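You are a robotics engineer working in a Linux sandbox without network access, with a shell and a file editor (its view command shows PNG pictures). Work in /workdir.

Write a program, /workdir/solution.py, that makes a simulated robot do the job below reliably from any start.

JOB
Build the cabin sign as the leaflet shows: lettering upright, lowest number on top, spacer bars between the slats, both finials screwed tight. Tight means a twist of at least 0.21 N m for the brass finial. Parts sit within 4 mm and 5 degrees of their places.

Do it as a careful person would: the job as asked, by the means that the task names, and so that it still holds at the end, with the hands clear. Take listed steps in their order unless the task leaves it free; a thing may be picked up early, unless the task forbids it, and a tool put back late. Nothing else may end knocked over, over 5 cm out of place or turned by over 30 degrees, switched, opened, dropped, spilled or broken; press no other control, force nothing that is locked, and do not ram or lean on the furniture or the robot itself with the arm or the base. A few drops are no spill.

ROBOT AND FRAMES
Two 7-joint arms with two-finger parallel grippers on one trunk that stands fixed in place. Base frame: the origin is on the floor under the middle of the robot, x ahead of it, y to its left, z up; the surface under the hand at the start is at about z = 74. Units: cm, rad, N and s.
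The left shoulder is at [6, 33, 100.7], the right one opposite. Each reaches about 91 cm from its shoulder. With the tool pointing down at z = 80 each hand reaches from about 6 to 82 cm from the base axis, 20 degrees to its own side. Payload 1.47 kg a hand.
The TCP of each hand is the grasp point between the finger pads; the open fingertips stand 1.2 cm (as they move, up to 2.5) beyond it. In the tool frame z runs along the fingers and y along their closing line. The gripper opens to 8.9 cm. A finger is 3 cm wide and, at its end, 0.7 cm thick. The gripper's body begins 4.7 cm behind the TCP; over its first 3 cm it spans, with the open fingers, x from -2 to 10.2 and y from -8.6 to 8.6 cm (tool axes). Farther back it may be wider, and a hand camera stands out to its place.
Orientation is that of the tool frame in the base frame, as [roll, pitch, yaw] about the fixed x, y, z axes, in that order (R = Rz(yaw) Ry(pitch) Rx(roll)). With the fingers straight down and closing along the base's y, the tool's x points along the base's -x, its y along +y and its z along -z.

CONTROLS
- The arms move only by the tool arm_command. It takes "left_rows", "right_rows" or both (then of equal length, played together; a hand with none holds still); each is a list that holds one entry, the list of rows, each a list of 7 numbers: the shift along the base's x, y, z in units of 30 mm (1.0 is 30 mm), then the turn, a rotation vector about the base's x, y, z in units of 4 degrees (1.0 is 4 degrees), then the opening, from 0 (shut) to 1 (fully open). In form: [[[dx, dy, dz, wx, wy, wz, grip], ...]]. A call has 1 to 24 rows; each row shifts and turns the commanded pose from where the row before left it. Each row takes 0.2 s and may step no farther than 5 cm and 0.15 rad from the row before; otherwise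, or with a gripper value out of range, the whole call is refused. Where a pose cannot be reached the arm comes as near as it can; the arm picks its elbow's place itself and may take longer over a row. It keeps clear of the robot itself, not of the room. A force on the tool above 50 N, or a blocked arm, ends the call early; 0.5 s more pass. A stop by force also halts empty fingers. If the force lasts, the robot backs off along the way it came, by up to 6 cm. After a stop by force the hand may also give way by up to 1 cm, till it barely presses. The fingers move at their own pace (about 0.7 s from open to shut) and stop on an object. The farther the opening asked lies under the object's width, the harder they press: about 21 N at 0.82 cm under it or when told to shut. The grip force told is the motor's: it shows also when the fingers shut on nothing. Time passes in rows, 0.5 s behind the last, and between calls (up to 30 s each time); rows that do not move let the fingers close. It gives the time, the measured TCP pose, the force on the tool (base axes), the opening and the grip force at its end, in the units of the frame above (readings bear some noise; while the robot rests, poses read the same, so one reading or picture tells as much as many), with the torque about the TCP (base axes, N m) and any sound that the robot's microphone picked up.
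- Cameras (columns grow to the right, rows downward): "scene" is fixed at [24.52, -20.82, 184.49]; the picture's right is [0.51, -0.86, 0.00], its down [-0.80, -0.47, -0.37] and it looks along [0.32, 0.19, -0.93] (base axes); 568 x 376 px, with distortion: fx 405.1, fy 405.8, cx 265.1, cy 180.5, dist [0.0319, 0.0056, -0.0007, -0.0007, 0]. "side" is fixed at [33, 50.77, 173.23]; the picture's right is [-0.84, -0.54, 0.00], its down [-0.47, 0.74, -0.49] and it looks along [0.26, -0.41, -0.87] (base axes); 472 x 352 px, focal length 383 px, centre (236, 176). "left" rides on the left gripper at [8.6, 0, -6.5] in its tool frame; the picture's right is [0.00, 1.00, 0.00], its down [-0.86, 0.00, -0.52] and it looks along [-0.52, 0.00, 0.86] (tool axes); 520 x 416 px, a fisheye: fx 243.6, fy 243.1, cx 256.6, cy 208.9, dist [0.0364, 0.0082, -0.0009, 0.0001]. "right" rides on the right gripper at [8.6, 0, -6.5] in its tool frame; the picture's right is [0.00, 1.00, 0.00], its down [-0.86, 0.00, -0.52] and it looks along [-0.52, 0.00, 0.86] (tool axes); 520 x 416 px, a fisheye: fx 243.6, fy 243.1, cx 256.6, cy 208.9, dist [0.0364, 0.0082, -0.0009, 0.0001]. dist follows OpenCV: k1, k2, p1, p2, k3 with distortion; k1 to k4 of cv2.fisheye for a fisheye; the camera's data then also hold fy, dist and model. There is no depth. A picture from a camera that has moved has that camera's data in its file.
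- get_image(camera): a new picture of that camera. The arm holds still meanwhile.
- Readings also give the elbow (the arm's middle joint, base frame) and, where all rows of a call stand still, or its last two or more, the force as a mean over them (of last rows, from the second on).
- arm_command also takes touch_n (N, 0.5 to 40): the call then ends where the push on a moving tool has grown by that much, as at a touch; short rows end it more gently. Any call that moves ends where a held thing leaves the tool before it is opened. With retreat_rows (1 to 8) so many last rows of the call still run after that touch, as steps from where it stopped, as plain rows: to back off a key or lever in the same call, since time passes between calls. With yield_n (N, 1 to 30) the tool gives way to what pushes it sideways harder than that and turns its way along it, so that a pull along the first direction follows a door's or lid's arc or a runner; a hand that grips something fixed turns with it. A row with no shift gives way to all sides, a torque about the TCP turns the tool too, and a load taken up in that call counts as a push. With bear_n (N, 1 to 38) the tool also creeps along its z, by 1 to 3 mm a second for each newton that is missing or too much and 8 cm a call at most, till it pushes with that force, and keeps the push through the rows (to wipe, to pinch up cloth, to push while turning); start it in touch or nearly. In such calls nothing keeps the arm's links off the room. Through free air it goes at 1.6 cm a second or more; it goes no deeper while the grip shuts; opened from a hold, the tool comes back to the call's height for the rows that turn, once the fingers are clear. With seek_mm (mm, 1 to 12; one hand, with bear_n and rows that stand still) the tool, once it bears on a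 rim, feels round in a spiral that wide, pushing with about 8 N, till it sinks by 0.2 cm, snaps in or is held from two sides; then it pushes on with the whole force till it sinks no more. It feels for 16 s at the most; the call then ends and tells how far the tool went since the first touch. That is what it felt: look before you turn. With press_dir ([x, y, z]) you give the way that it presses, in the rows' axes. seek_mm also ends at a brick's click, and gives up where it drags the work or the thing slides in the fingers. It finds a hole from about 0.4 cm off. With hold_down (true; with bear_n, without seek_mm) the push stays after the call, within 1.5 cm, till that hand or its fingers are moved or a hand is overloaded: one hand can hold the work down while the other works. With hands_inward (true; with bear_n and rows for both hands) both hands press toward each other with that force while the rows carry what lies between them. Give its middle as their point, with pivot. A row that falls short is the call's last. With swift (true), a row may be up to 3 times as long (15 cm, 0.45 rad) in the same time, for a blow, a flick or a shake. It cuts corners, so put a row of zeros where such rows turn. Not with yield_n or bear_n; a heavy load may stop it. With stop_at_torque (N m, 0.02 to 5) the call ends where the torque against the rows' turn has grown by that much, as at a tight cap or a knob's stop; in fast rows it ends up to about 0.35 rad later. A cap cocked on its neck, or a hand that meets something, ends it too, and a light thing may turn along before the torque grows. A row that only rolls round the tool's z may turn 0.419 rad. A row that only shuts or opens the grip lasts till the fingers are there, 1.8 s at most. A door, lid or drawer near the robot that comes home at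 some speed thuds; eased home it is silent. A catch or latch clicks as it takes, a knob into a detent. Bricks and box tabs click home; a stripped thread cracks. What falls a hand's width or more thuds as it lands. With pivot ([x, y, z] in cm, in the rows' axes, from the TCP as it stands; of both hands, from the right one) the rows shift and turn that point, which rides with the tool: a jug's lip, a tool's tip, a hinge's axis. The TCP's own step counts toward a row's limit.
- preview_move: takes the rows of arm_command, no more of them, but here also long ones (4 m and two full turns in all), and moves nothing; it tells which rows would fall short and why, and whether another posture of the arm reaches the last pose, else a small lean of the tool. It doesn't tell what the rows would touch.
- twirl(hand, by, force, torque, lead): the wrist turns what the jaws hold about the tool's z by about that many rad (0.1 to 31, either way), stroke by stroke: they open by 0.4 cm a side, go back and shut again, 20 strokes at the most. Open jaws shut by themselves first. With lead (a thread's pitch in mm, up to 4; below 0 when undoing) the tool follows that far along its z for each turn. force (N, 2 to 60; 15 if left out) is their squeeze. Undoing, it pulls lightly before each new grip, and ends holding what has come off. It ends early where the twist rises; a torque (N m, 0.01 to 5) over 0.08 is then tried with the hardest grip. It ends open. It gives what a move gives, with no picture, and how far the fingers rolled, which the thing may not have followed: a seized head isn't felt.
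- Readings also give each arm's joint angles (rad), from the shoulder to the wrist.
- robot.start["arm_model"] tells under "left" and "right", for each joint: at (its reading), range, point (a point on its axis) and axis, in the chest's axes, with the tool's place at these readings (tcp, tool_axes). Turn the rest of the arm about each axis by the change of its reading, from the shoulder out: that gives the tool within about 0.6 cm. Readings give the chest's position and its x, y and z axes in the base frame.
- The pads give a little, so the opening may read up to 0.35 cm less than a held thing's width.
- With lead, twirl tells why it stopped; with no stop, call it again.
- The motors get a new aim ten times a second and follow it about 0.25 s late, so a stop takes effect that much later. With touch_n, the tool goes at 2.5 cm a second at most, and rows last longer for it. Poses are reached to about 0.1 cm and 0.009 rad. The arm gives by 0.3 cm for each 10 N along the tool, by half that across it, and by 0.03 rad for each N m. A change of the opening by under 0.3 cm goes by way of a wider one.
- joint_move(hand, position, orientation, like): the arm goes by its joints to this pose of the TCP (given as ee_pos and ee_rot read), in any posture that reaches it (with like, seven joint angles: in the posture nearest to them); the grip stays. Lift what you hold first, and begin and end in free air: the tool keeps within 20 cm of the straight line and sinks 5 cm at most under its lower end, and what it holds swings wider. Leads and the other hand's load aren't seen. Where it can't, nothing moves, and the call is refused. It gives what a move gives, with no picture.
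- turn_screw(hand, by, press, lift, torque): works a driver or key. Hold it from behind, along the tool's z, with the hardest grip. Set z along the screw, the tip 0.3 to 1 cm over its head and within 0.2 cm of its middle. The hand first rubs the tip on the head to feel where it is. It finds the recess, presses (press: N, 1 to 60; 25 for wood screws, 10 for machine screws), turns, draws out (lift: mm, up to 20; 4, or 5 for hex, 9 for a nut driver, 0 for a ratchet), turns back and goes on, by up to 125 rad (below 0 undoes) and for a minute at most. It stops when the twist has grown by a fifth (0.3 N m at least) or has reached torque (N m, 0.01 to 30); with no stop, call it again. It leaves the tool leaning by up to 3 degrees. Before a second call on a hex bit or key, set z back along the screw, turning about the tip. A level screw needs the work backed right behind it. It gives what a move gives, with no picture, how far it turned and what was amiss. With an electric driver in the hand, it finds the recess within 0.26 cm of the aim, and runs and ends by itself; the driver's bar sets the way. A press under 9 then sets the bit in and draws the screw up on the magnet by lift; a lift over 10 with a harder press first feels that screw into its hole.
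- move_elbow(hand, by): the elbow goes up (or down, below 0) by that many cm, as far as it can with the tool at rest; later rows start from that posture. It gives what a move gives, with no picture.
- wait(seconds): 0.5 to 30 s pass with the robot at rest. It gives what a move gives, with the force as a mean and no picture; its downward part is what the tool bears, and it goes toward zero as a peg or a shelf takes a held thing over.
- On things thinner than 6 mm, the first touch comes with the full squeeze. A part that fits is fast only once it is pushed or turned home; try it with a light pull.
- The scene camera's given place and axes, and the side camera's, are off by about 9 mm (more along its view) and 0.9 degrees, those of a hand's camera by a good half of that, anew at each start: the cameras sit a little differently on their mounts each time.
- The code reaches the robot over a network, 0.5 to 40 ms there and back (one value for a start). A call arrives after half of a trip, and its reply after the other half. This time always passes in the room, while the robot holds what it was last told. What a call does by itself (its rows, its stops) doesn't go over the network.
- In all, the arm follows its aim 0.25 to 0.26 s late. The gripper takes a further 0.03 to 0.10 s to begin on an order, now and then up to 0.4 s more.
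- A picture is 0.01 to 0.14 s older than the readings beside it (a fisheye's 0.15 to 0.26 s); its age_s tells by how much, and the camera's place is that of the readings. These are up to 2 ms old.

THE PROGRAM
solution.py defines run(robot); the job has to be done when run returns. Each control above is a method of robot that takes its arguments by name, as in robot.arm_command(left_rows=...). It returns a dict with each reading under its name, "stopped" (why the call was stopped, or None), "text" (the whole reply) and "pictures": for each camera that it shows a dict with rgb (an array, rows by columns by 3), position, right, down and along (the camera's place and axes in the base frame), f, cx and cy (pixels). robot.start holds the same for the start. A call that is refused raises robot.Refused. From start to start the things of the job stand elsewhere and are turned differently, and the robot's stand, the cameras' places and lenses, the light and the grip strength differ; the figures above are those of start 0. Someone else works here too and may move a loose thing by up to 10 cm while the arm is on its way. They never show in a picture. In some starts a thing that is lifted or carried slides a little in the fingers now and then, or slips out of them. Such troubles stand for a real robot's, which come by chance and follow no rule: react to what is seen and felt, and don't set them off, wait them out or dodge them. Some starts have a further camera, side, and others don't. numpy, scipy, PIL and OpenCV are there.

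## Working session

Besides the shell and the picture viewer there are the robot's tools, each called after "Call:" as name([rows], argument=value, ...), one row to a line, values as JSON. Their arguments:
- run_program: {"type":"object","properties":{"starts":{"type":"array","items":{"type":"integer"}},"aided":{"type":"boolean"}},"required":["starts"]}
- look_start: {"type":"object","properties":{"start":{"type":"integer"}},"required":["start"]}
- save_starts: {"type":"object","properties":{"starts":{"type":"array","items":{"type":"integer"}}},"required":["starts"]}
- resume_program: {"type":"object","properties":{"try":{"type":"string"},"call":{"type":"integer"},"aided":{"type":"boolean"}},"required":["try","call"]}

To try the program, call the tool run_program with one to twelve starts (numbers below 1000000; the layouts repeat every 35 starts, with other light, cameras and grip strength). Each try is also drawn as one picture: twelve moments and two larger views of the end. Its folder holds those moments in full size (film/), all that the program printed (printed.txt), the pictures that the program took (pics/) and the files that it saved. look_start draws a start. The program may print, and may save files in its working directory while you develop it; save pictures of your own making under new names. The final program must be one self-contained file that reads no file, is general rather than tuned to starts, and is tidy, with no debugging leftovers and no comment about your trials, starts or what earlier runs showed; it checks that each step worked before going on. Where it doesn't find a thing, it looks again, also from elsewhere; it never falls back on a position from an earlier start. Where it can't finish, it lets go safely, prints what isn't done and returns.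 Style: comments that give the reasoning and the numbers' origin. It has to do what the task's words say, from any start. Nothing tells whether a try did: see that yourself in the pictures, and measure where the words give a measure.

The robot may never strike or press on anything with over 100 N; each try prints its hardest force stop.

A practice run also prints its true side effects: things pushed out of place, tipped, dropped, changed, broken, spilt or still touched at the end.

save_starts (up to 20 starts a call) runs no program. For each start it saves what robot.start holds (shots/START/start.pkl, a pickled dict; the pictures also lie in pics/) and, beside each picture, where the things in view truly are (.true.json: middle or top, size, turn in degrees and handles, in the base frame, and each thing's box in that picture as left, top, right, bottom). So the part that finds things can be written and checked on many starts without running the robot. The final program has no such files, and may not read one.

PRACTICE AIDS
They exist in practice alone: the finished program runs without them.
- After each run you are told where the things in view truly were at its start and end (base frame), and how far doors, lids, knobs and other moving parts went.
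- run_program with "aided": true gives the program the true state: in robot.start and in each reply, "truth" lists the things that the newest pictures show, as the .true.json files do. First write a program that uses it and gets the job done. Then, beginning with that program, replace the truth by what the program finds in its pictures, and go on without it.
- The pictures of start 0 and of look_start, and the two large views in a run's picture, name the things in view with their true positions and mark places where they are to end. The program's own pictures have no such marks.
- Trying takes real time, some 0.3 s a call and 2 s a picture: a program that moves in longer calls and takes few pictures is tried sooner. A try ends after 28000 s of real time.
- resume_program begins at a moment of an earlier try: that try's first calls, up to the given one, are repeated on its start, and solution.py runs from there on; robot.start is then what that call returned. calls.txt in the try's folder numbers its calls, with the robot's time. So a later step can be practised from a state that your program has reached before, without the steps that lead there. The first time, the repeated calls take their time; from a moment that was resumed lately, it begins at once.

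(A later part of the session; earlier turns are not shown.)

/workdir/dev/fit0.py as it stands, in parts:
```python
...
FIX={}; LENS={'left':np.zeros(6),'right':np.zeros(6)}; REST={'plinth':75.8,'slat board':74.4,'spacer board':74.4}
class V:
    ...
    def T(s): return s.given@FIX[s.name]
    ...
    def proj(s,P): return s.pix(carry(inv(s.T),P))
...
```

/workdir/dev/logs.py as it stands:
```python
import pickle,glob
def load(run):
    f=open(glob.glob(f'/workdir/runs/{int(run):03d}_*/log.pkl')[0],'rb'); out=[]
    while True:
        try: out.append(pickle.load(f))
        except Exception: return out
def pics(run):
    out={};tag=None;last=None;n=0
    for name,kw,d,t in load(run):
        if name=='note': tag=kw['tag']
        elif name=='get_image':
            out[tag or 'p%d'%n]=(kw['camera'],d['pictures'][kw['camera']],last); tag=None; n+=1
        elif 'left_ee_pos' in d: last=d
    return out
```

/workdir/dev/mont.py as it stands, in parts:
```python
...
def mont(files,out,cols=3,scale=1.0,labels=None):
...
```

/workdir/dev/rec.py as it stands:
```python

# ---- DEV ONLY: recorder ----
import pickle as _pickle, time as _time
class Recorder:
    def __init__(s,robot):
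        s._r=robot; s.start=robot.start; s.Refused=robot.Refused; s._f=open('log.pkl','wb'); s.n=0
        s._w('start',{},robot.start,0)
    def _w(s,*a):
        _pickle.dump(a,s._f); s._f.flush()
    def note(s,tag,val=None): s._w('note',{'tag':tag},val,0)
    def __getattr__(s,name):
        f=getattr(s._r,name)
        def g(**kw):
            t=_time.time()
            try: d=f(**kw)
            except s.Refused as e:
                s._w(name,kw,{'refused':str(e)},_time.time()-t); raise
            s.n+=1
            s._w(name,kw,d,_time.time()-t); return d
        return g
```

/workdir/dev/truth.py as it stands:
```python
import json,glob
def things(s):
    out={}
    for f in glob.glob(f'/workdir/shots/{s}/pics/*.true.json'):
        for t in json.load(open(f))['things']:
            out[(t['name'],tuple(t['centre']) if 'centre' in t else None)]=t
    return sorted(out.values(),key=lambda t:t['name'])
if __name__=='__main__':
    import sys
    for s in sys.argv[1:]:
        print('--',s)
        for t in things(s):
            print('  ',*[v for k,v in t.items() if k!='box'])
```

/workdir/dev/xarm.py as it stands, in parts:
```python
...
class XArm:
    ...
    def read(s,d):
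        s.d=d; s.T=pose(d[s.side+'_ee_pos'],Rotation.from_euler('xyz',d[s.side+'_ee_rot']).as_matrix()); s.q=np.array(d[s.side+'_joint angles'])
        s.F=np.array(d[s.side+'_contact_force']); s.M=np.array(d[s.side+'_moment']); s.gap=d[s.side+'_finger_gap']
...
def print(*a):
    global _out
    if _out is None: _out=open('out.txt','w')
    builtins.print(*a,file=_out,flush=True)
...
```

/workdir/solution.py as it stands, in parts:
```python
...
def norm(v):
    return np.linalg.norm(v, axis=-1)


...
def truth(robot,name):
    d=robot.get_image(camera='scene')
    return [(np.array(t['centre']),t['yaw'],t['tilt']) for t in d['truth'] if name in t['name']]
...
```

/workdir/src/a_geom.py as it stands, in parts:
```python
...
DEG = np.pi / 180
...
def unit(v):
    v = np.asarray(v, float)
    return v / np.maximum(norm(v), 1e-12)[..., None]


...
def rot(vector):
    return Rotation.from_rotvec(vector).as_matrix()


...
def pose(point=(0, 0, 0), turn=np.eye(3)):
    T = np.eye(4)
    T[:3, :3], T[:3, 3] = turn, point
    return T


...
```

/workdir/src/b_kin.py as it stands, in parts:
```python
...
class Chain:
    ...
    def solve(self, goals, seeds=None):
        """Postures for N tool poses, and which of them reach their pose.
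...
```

Call:
run_program(starts=[6], aided=true)

```text
start 6: the program ran to its end; ended at 110 s after 82 calls; force stops 1, the hardest at 50 N; side effects: none; picture: runs/006_start6/film.png
truly, at the start (base frame, cm): sign plinth middle [63.4, 8.1, 75.8], turned 73.0 degrees; grooved post middle [42.5, -4.9, 85.3], turned -86.0 degrees; grooved post middle [79.3, -25.0, 75.7], turned -165.0 degrees; blue name slat middle [52.3, -25.0, 76.6], turned -180.0 degrees; spacer bar middle [52.3, 45.5, 76.2], turned -180.0 degrees; red name slat middle [52.3, -15.8, 76.6], turned -180.0 degrees; spacer bar middle [52.3, 41.9, 76.2], turned -180.0 degrees; black name slat middle [52.3, -29.6, 76.6], turned -180.0 degrees; spacer bar middle [52.3, 38.3, 76.2], turned -180.0 degrees; green name slat middle [52.3, -20.4, 76.6], turned -180.0 degrees; top rail middle [42.3, 16.6, 75.5], turned -102.0 degrees; brass finial middle [68.1, 45.4, 76.9], turned 73.0 degrees; brass finial middle [68.8, 38.3, 76.9], turned 90.0 degrees; slat board middle [55.8, -22.7, 75.5], turned -90.0 degrees; spacer board middle [55.8, 38.3, 74.8], turned -90.0 degrees
truly, at the end (base frame, cm): sign plinth middle [60.4, 10.4, 75.8], turned 85.0 degrees; grooved post middle [42.5, -4.9, 85.3], turned -86.0 degrees; grooved post middle [79.3, -25.0, 75.7], turned -165.0 degrees; blue name slat middle [41.8, -23.7, 76.6], turned 175.0 degrees; spacer bar middle [53.3, 43.4, 76.2], turned -178.0 degrees; red name slat middle [42.7, -14.6, 76.6], turned 174.0 degrees; spacer bar middle [52.3, 41.9, 76.2], turned -180.0 degrees; black name slat middle [41.4, -28.2, 76.6], turned 175.0 degrees; spacer bar middle [52.3, 38.3, 76.2], turned -180.0 degrees; green name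 slat middle [42.2, -19.1, 76.6], turned 174.0 degrees; top rail middle [42.3, 16.6, 75.5], turned -102.0 degrees; brass finial middle [68.1, 45.4, 76.9], turned 73.0 degrees; brass finial middle [68.8, 38.3, 76.9], turned 90.0 degrees; spacer board middle [55.8, 38.3, 74.8], turned -90.0 degrees; cabin sign leaflet middle [86.9, 36.2, 87.3], turned -94.0 degrees; slat board middle [45.1, -21.6, 75.5], turned -96.0 degrees
```

```bash
cd /workdir; cut -c1-230 runs/006*/out.txt ; cat > tmp/t.py <<'E'
exec(open('dev/fit0.py').read())
P=pics(6)
ks=[k for k in['v3','v4','v6','v7','v8','v9','v16','v17','v18'] if k in P]
mont([Image.fromarray(P[k][1]['rgb']) for k in ks],'tmp/a.png',3,1,ks)
E
python3 tmp/t.py
```

```text
SHORT (np.float64(1.3591408388139374), np.float64(0.002041061254004369)) [ 0.215  1.08   0.033  0.419 -0.03   1.641  0.23 ]
push [74.49 17.23 78.09] [ 0.3 -0.7  0.4] [ 0.   -0.05  0.02]
push [73.9  17.4  78.07] [-0.9 -0.3 -0.4] [0.03 0.03 0.01]
push [73.4  17.57 78.11] [ 2.  -0.5  0.2] [-0.01 -0.02  0.02]
push [73.05 17.79 78.26] [ 5.8 -1.6  0.4] [ 0.01 -0.03  0.04]
push [72.5  18.01 78.36] [ 5.9 -1.2 -1.2] [0.03 0.03 0.05]
SHORT (np.float64(0.566640890218357), np.float64(0.011903122195083752)) [ 0.328  0.923 -0.169  1.203  0.154  1.016  1.419]
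push [71.93 18.22 78.45] [ 5.6 -0.4  1.5] [ 0.01 -0.03  0.01]
push [71.37 18.39 78.38] [ 6.7 -0.9  1.5] [ 0.01 -0.02  0.01]
[(array([62.2,  8.5, 75.8]), 78.0, 0)]
STOP stopped in row 7 (left hand): the force on the tool changed by as much as was asked; the commanded pose now lies on the row's line, as far along as the tool got [64.44 21.09 79.5 ] [-1.  -0.4  0.5]
corner [64.582 21.06  76.631]
SHORT (np.float64(0.5053712985343211), np.float64(0.008746650434589309)) [ 0.253  0.494 -0.113  2.234 -0.335 -0.199  0.316]
drag [64.202 21.13  76.721] [ 5.4 -2.1  1. ] [-0.02 -0.07  0.01]
drag [63.552 21.25  76.911] [ 5.1 -1.9  4.4] [-0.03 -0.11 -0.01]
drag [62.852 21.39  77.101] [ 6.  -1.5  5.7] [-0.05 -0.14  0.02]
drag [61.982 21.59  77.101] [ 5.1 -1.3  5.7] [-0.03 -0.11  0.02]
drag [61.112 21.75  77.061] [ 5.4 -2.4  4.4] [-0.06 -0.15  0.05]
[(array([60.5,  8.9, 75.8]), 84.0, 0)]
drag [61.272 22.37  76.881] [ 5.8 -4.   4.7] [-0.09 -0.09  0.03]
SHORT (np.float64(0.7077144975179993), np.float64(0.012879567280237965)) [ 0.209  0.426 -0.106  2.356 -0.37  -0.258  0.305]
drag [61.192 22.7   76.861] [ 1.6 -7.7  3.2] [-0.19 -0.04  0.04]
drag [61.232 23.49  76.681] [ 0.4 -7.2  3.2] [-0.15  0.01  0.02]
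[(array([60.5, 10.1, 75.8]), 85.0, 0)]
SHORT (np.float64(0.8570914487600668), np.float64(0.014073062823401952)) [-0.525 -0.061  0.682  2.271  0.161  0.328 -0.169]
jm stopped (left hand): the force on the tool passed its limit at 50 N (the readings are from after the stop); the commanded pose is now the measured one
NOIK [[-0.05   0.999  0.     1.121 -1.296 -1.79   1.061]] [ True]
NOIK [[ 0.082  0.862  0.     2.433  1.404 -1.863  0.156]] [ True]
jm stopped (right hand): the arm was blocked; the commanded pose is now the measured one
NOIK [[ 0.202  0.734  0.     1.87   1.441 -1.793 -0.553]] [ True]
```

View /workdir/tmp/a.png

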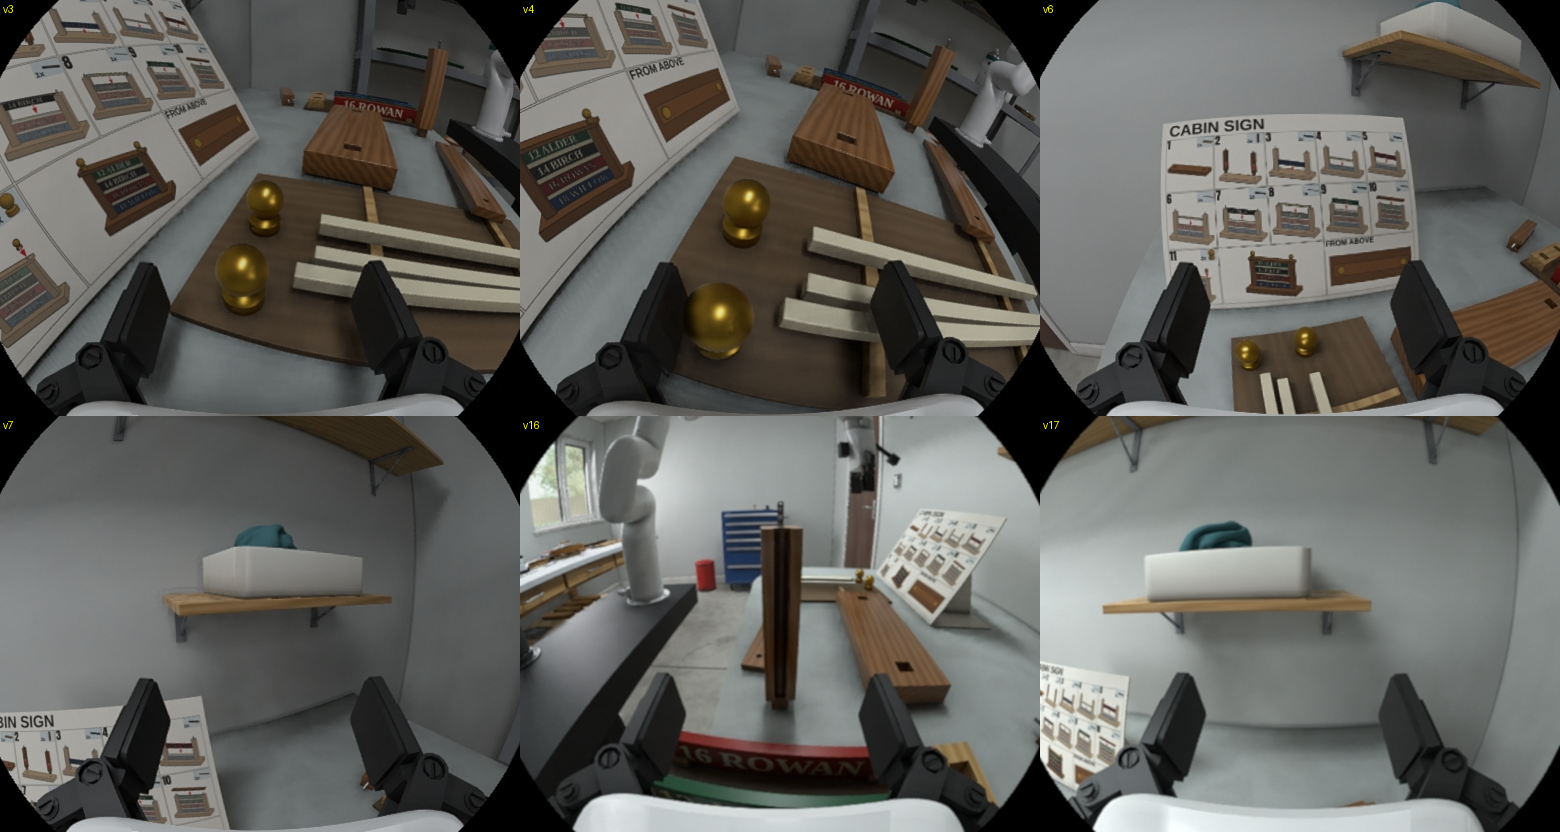

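```bash
cd /workdir; cat > tmp/t.py <<'E'
exec(open('dev/fit0.py').read())
P=pics(6); P.update(pics(5)); P4=pics(4); F,things=pickle.load(open('tmp/fit4.pkl','rb'))
FIX['left']=pose([-.13,-.03,.5],rot(np.array([-.26,.28,.08])*DEG)); FIX['right']=pose([.3,.015,-.04],rot(np.array([-.29,-.21,-.11])*DEG))
def ray(v,uv):
    c=v.c; K=np.array([[c['f'],0,c['cx']],[0,c['fy'],c['cy']],[0,0,1]])
    p=cv2.fisheye.undistortPoints(np.array(uv,float).reshape(-1,1,2),K,np.array(c['dist']))[0,0]; return v.T[:3,:3]@unit(np.r_[p,1])
def tri(*obs):
    A=0;b=0
    for k,uv in obs:
        v=V(*P[k][:2]); d=ray(v,uv); M=np.eye(3)-np.outer(d,d); A=A+M; b=b+M@v.T[:3,3]
    return np.linalg.solve(A,b)
print(tri(('v6',(335,32)),('v7',(182,181)),('v17',(63,189))),tri(('v6',(498,80)),('v7',(391,182)),('v17',(330,184))))
print('upper',tri(('v7',(443,47)),('v17',(458,3))))
print('leaflet top right',tri(('v6',(364,117)),('v7',(202,280)),('v17',(89,259))),'bottom right',tri(('v6',(373,285)),('v3',(259,136)),('v16',(410,210))))
def ortho(k,o,ex,ey,half=14,n=560):
    v=V(*P[k][:2]); g=(np.arange(n)-n/2)*2*half/n
    Pw=np.array(o)+g[None,:,None]*ex-g[:,None,None]*ey
    im=cv2.remap(v.c['rgb'],v.proj(Pw).astype(np.float32),None,cv2.INTER_CUBIC); im=(255*(im/255.)**.6).astype(np.uint8)
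    st=2 if half>5 else 1
    for a in range(-half,half+1,st):
        for b in range(-half,half+1,st): cv2.circle(im,(int(n/2+a*n/2/half),int(n/2+b*n/2/half)),2 if a==0 or b==0 else 1,(255,0,0),-1)
    return Image.fromarray(im)
ims=[ortho('hand3',[50,-2,122],X,Z),ortho('hand1',[50,-2,122],X,Z),ortho('hand2',[50,-2,122],X,Z),ortho('v4',[68.8,38.3,76.8],X,Z,4),ortho('hand1',[55,-2,114],X,Z,5),ortho('hand2',[52,-2,114],X,Z,5)]
mont(ims,'tmp/a.png',3,1)
E
python3 tmp/t.py
```

```text
[ 91.826  18.952 116.122] [ 89.419 -31.863 116.172]
upper [ 86.054 -60.747 158.359]
leaflet top right [ 90.647  14.775 100.801] bottom right [76.177 16.28  74.477]
```

View /workdir/tmp/a.png

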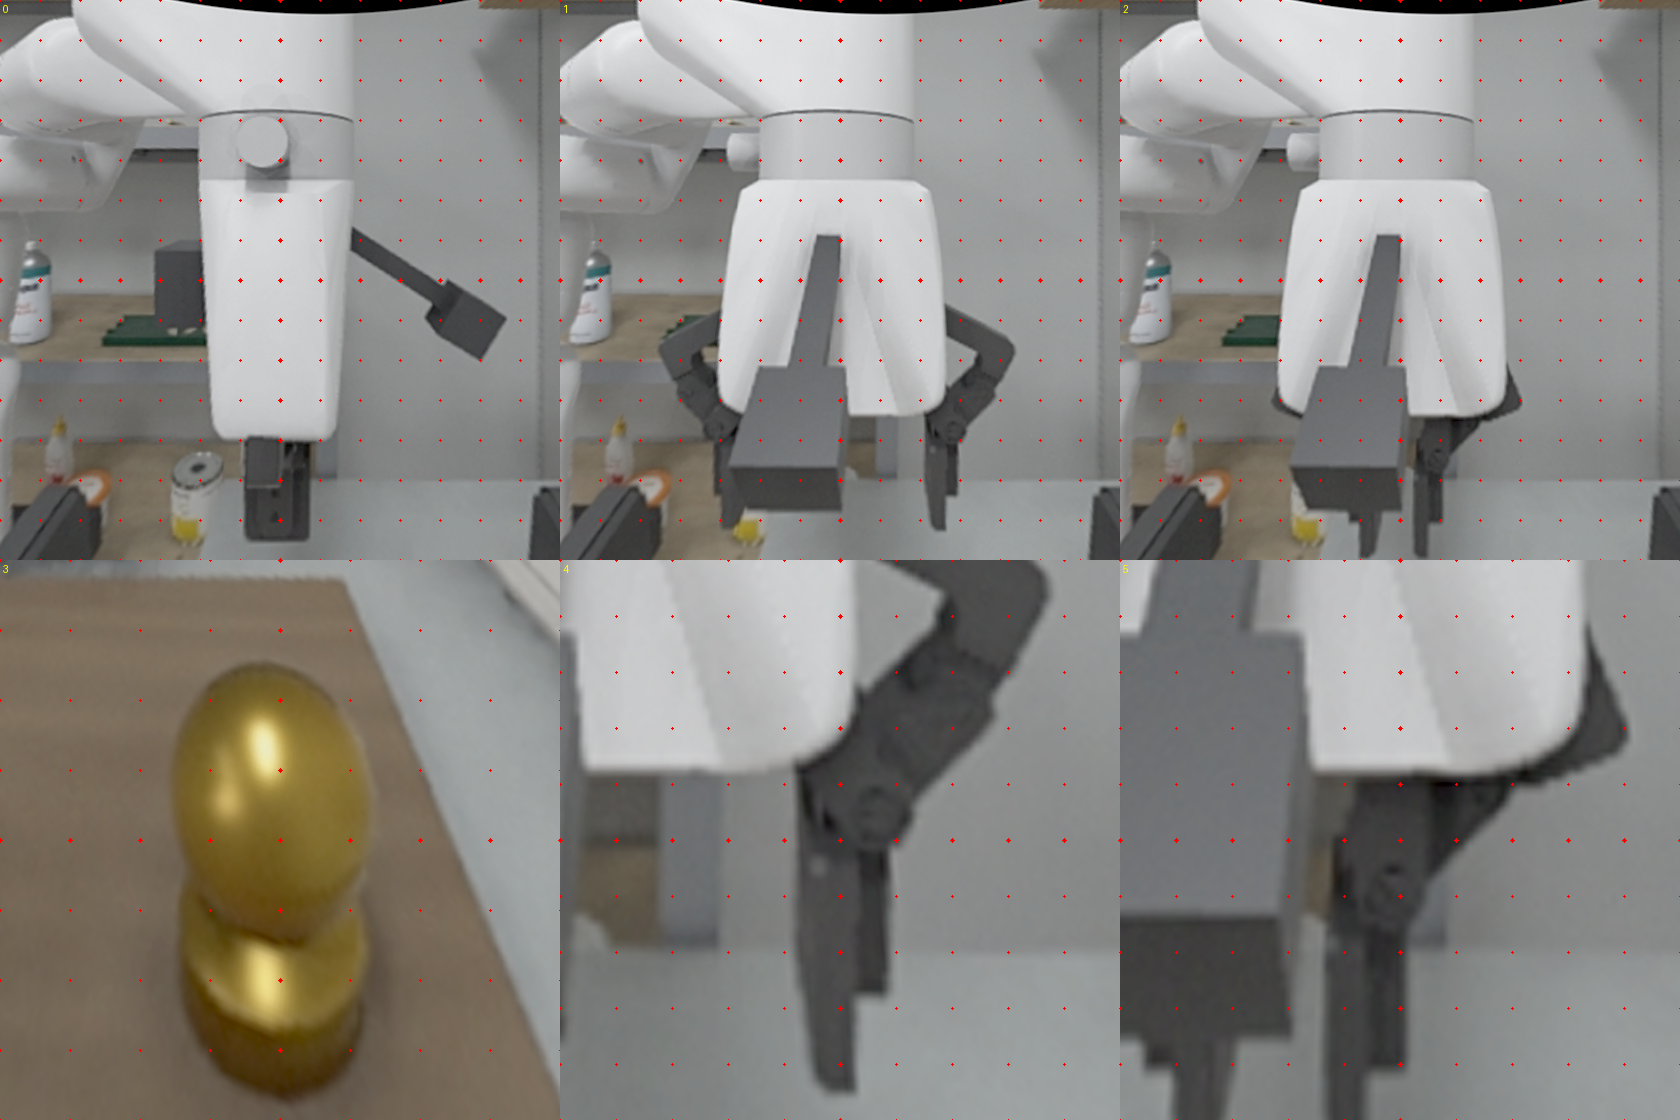

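```bash
cd /workdir; cat > tmp/t.py <<'E'
exec(open('dev/fit0.py').read())
from truth import things as TT
def proj(c,P):
    pc=(P-c['position'])@np.column_stack([c['right'],c['down'],c['along']]); x=pc[...,:2]/pc[...,2:]; r2=(x**2).sum(-1,keepdims=True); k=c.get('dist',[0,0])
    x=x*(1+k[0]*r2+k[1]*r2**2); return (x*c['f']+[c['cx'],c['cy']]).astype(np.float32)
S=[]
for s in range(35):
    T={t['name']:t for t in TT(s)}; d=pickle.load(open(f'shots/{s}/start.pkl','rb'))
    if 'spacer board' not in T or 'slat board' not in T: continue
    a,b=np.array(T['spacer board']['centre']),np.array(T['slat board']['centre']); m=(a+b)/2*[1,1,0]
    S+=[(m,d['pictures'][k]) for k in('scene','side')]
    if s<35: print(s,m[:2].round(),(a-b)[:2].round(),'L',np.round(d['left_ee_pos']),'R',np.round(d['right_ee_pos']),np.round(d['right_elbow'][1]),d['pictures']['scene'].get('model'),d['pictures']['side'].get('model'),end=' || ' if s%2==0 else '\n')
ims=[]
for z in(74,112):
    g=np.arange(-90,90,.25); Pw=np.stack(np.meshgrid(-g,-g,[z],indexing='ij'),-1)[:,:,0]
    st=[]
    for m,c in S:
        im=cv2.remap(c['rgb'].astype(np.float32),proj(c,Pw+m),None,cv2.INTER_LINEAR,borderValue=(np.nan,)*3); st.append((im/np.median(c['rgb'].reshape(-1,3),0)*120).astype(np.float16))
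    im=np.nan_to_num(np.nanmean(np.array(st),0,dtype=np.float32)).clip(0,255).astype(np.uint8).copy()
    for a in range(0,720,40):
        for b in range(0,720,40): cv2.circle(im,(a,b),2 if 360 in(a,b) else 1,(255,0,0),-1)
    ims.append(Image.fromarray(im))
mont(ims,'tmp/a.png',2,1)
E
python3 tmp/t.py 2>&1 | grep -v Warn
```

```text
  im=np.nan_to_num(np.nanmean(np.array(st),0,dtype=np.float32)).clip(0,255).astype(np.uint8).copy()
0 [61.  3.] [ 2. 61.] L [ 42.  18. 105.] R [ 44. -13.  99.] -33.0 radial None || 1 [50. -2.] [-1. 62.] L [ 43.  18. 107.] R [ 42. -18. 103.] -44.0 radial None
2 [51.  4.] [ 1. 60.] L [ 41.  22. 103.] R [ 45. -11. 105.] -32.0 radial None || 3 [40. -6.] [ 1. 61.] L [ 38.  11. 110.] R [ 39. -26. 110.] -50.0 radial None
4 [40.  4.] [ 3. 59.] L [ 40.  23. 110.] R [ 42. -19. 103.] -45.0 radial None || 6 [56.  8.] [ 0. 61.] L [ 41.  22. 109.] R [ 45.  -9. 105.] -31.0 radial None || 7 [61.  3.] [ 1. 61.] L [50. 20. 99.] R [ 42. -20. 104.] -46.0 radial None
8 [61. -7.] [-0. 62.] L [ 44.  14. 106.] R [ 42. -19. 107.] -45.0 radial None || 9 [56. -2.] [ 0. 61.] L [ 41.  21. 102.] R [ 43. -17. 105.] -42.0 radial None
10 [55.  3.] [-1. 61.] L [ 47.  25. 100.] R [ 44. -14. 100.] -38.0 radial None || 11 [61.  3.] [ 1. 62.] L [ 43.  17. 106.] R [ 43. -18. 107.] -43.0 radial None
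12 [61.  8.] [ 1. 60.] L [ 40.  24. 109.] R [ 37. -13. 108.] -40.0 radial None || 13 [56.  8.] [ 0. 62.] L [ 46.  28. 100.] R [ 45. -13. 100.] -33.0 radial None
14 [55. 13.] [-1. 62.] L [46. 31. 99.] R [ 45.  -9. 103.] -31.0 radial None || 15 [56. -2.] [ 0. 61.] L [ 42.  19. 104.] R [ 46. -17. 104.] -42.0 radial None
16 [56.  8.] [ 0. 61.] L [ 38.  26. 107.] R [ 45. -12. 103.] -33.0 radial None || 17 [50.  8.] [ 3. 61.] L [ 49.  38. 106.] R [ 38.  -7. 109.] -34.0 radial None
18 [41.  3.] [ 2. 62.] L [ 40.  24. 108.] R [ 36. -15. 109.] -41.0 radial None || 19 [55. -7.] [-2. 61.] L [ 36.  14. 109.] R [ 41. -21. 109.] -46.0 radial None
20 [40. -7.] [-1. 61.] L [ 45.  12. 104.] R [ 48. -35. 103.] -24.0 radial None || 21 [61.  8.] [ 0. 62.] L [ 39.  24. 108.] R [ 45. -10. 105.] -31.0 radial None
22 [60.  4.] [ 3. 62.] L [ 48.  27. 100.] R [ 43. -18. 104.] -43.0 radial None || 23 [50.  9.] [ 1. 61.] L [ 40.  23. 110.] R [ 45.  -9. 102.] -31.0 radial None
24 [61.  3.] [ 1. 62.] L [ 44.  26. 101.] R [ 44. -13. 105.] -35.0 radial None || 25 [51. -7.] [ 1. 60.] L [ 37.  13. 109.] R [ 39. -25. 106.] -50.0 radial None
26 [60.  8.] [-1. 61.] L [49. 33. 99.] R [ 45.  -9. 103.] -31.0 radial None || 27 [45. -2.] [-1. 61.] L [ 44.  15. 101.] R [ 41. -22. 109.] -47.0 radial None
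28 [40.  3.] [ 1. 62.] L [ 47.  26. 102.] R [ 44. -13. 105.] -35.0 radial None || 29 [61.  3.] [ 1. 62.] L [ 47.  25. 100.] R [ 43. -17. 108.] -42.0 radial None
30 [61.  8.] [ 1. 62.] L [ 46.  27. 102.] R [45. -9. 99.] -31.0 radial None || 31 [50. -2.] [ 3. 62.] L [ 37.  14. 110.] R [ 41. -21. 102.] -47.0 radial None
32 [61.  3.] [ 1. 62.] L [ 42.  20. 105.] R [ 42. -18. 107.] -44.0 radial None || 34 [56.  9.] [-0. 63.] L [ 47.  29. 102.] R [ 39.  -7. 106.] -33.0 radial None || 
```

View /workdir/tmp/a.png

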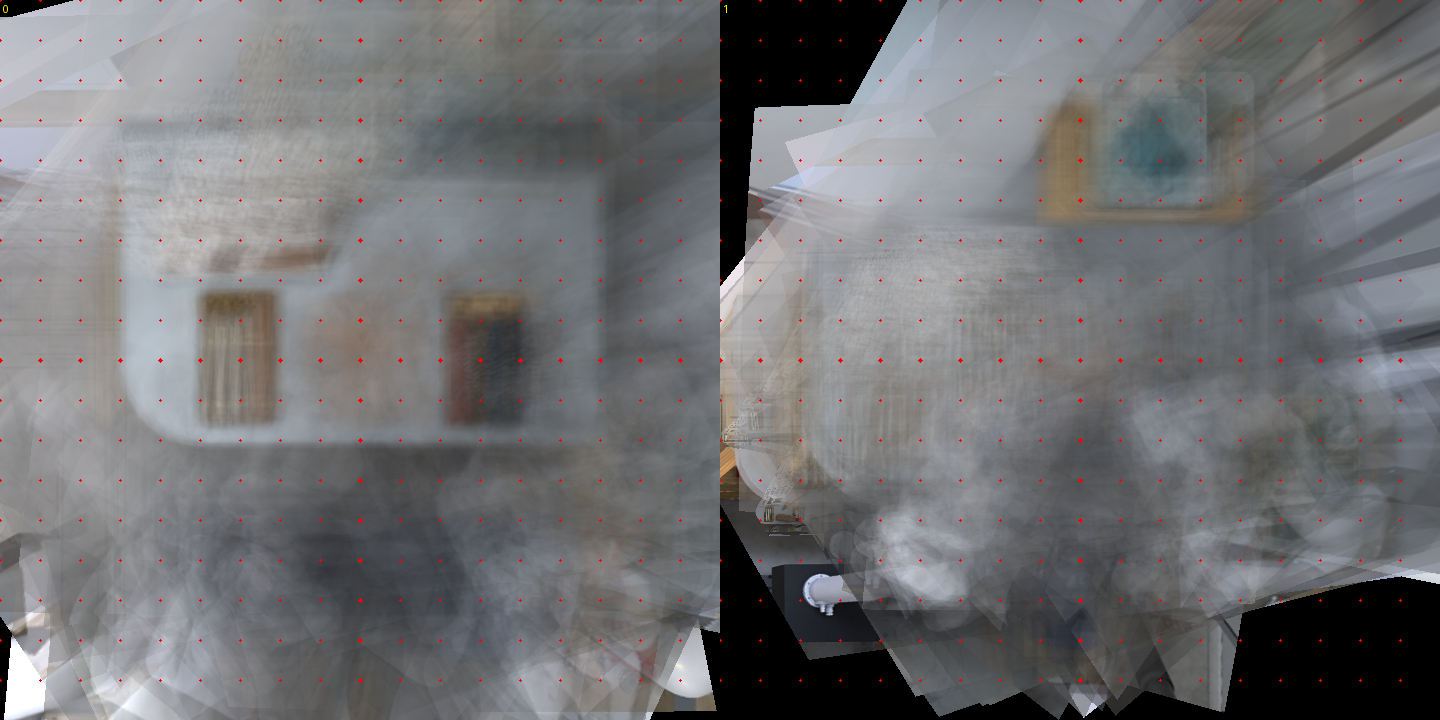

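```bash
cd /workdir
cat > tmp/t.py <<'E'
exec(open('dev/fit0.py').read())
o=[]
for run in(4,5,6):
    last=None
    for n,kw,d,t in load(run):
        if n=='joint_move' and 'clock' in d:
            h=kw['hand']; dq=abs(np.array(d[h+'_joint angles'])-last[h+'_joint angles']); o.append((dq.max(),dq.argmax()+1,norm(np.array(d[h+'_ee_pos'])-last[h+'_ee_pos']),d['clock']-last['clock']))
        if isinstance(d,dict) and 'clock' in d: last=d
print('; '.join('%.2f j%d %.0fcm %.1fs'%x for x in sorted(o)))
E
python3 tmp/t.py
```

```text
0.16 j4 5cm 1.0s; 0.22 j7 4cm 1.5s; 0.26 j7 17cm 1.7s; 0.28 j5 29cm 2.1s; 0.30 j2 15cm 1.9s; 0.31 j7 11cm 1.8s; 0.31 j2 14cm 1.2s; 0.43 j2 11cm 1.2s; 0.43 j6 17cm 1.3s; 0.50 j2 15cm 2.0s; 0.51 j5 9cm 1.4s; 0.52 j7 10cm 1.5s; 0.56 j6 14cm 1.3s; 0.69 j3 15cm 1.4s; 0.70 j7 8cm 1.5s; 0.80 j7 40cm 1.6s; 0.86 j7 21cm 1.7s; 1.01 j7 3cm 1.8s; 1.02 j6 17cm 1.9s; 1.07 j7 4cm 1.9s; 1.25 j7 18cm 2.1s; 1.47 j7 14cm 2.3s; 1.51 j7 24cm 2.4s; 1.52 j7 2cm 2.4s; 1.55 j7 2cm 2.5s; 1.56 j7 5cm 2.5s; 1.56 j7 18cm 2.5s; 1.57 j7 12cm 2.5s; 1.58 j7 7cm 2.5s; 1.60 j7 18cm 2.5s; 1.80 j7 28cm 2.8s; 1.88 j7 18cm 2.9s; 1.96 j7 23cm 3.0s; 1.97 j6 10cm 3.0s; 2.02 j7 4cm 3.0s; 2.03 j7 28cm 3.0s; 2.03 j7 34cm 3.0s; 2.27 j7 17cm 3.1s; 2.27 j7 16cm 3.2s; 2.30 j7 36cm 3.3s; 2.32 j7 13cm 3.3s; 2.33 j7 13cm 3.3s; 2.37 j7 18cm 3.6s; 2.48 j7 33cm 4.2s; 2.56 j7 36cm 3.6s; 2.65 j7 16cm 3.7s; 2.67 j7 21cm 3.7s; 2.77 j7 14cm 3.8s; 2.78 j7 18cm 3.8s; 2.80 j5 22cm 4.6s; 2.93 j7 10cm 3.9s; 3.27 j7 3cm 5.1s; 4.74 j7 24cm 6.0s; 4.78 j7 4cm 6.1s; 5.73 j7 32cm 7.2s
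```

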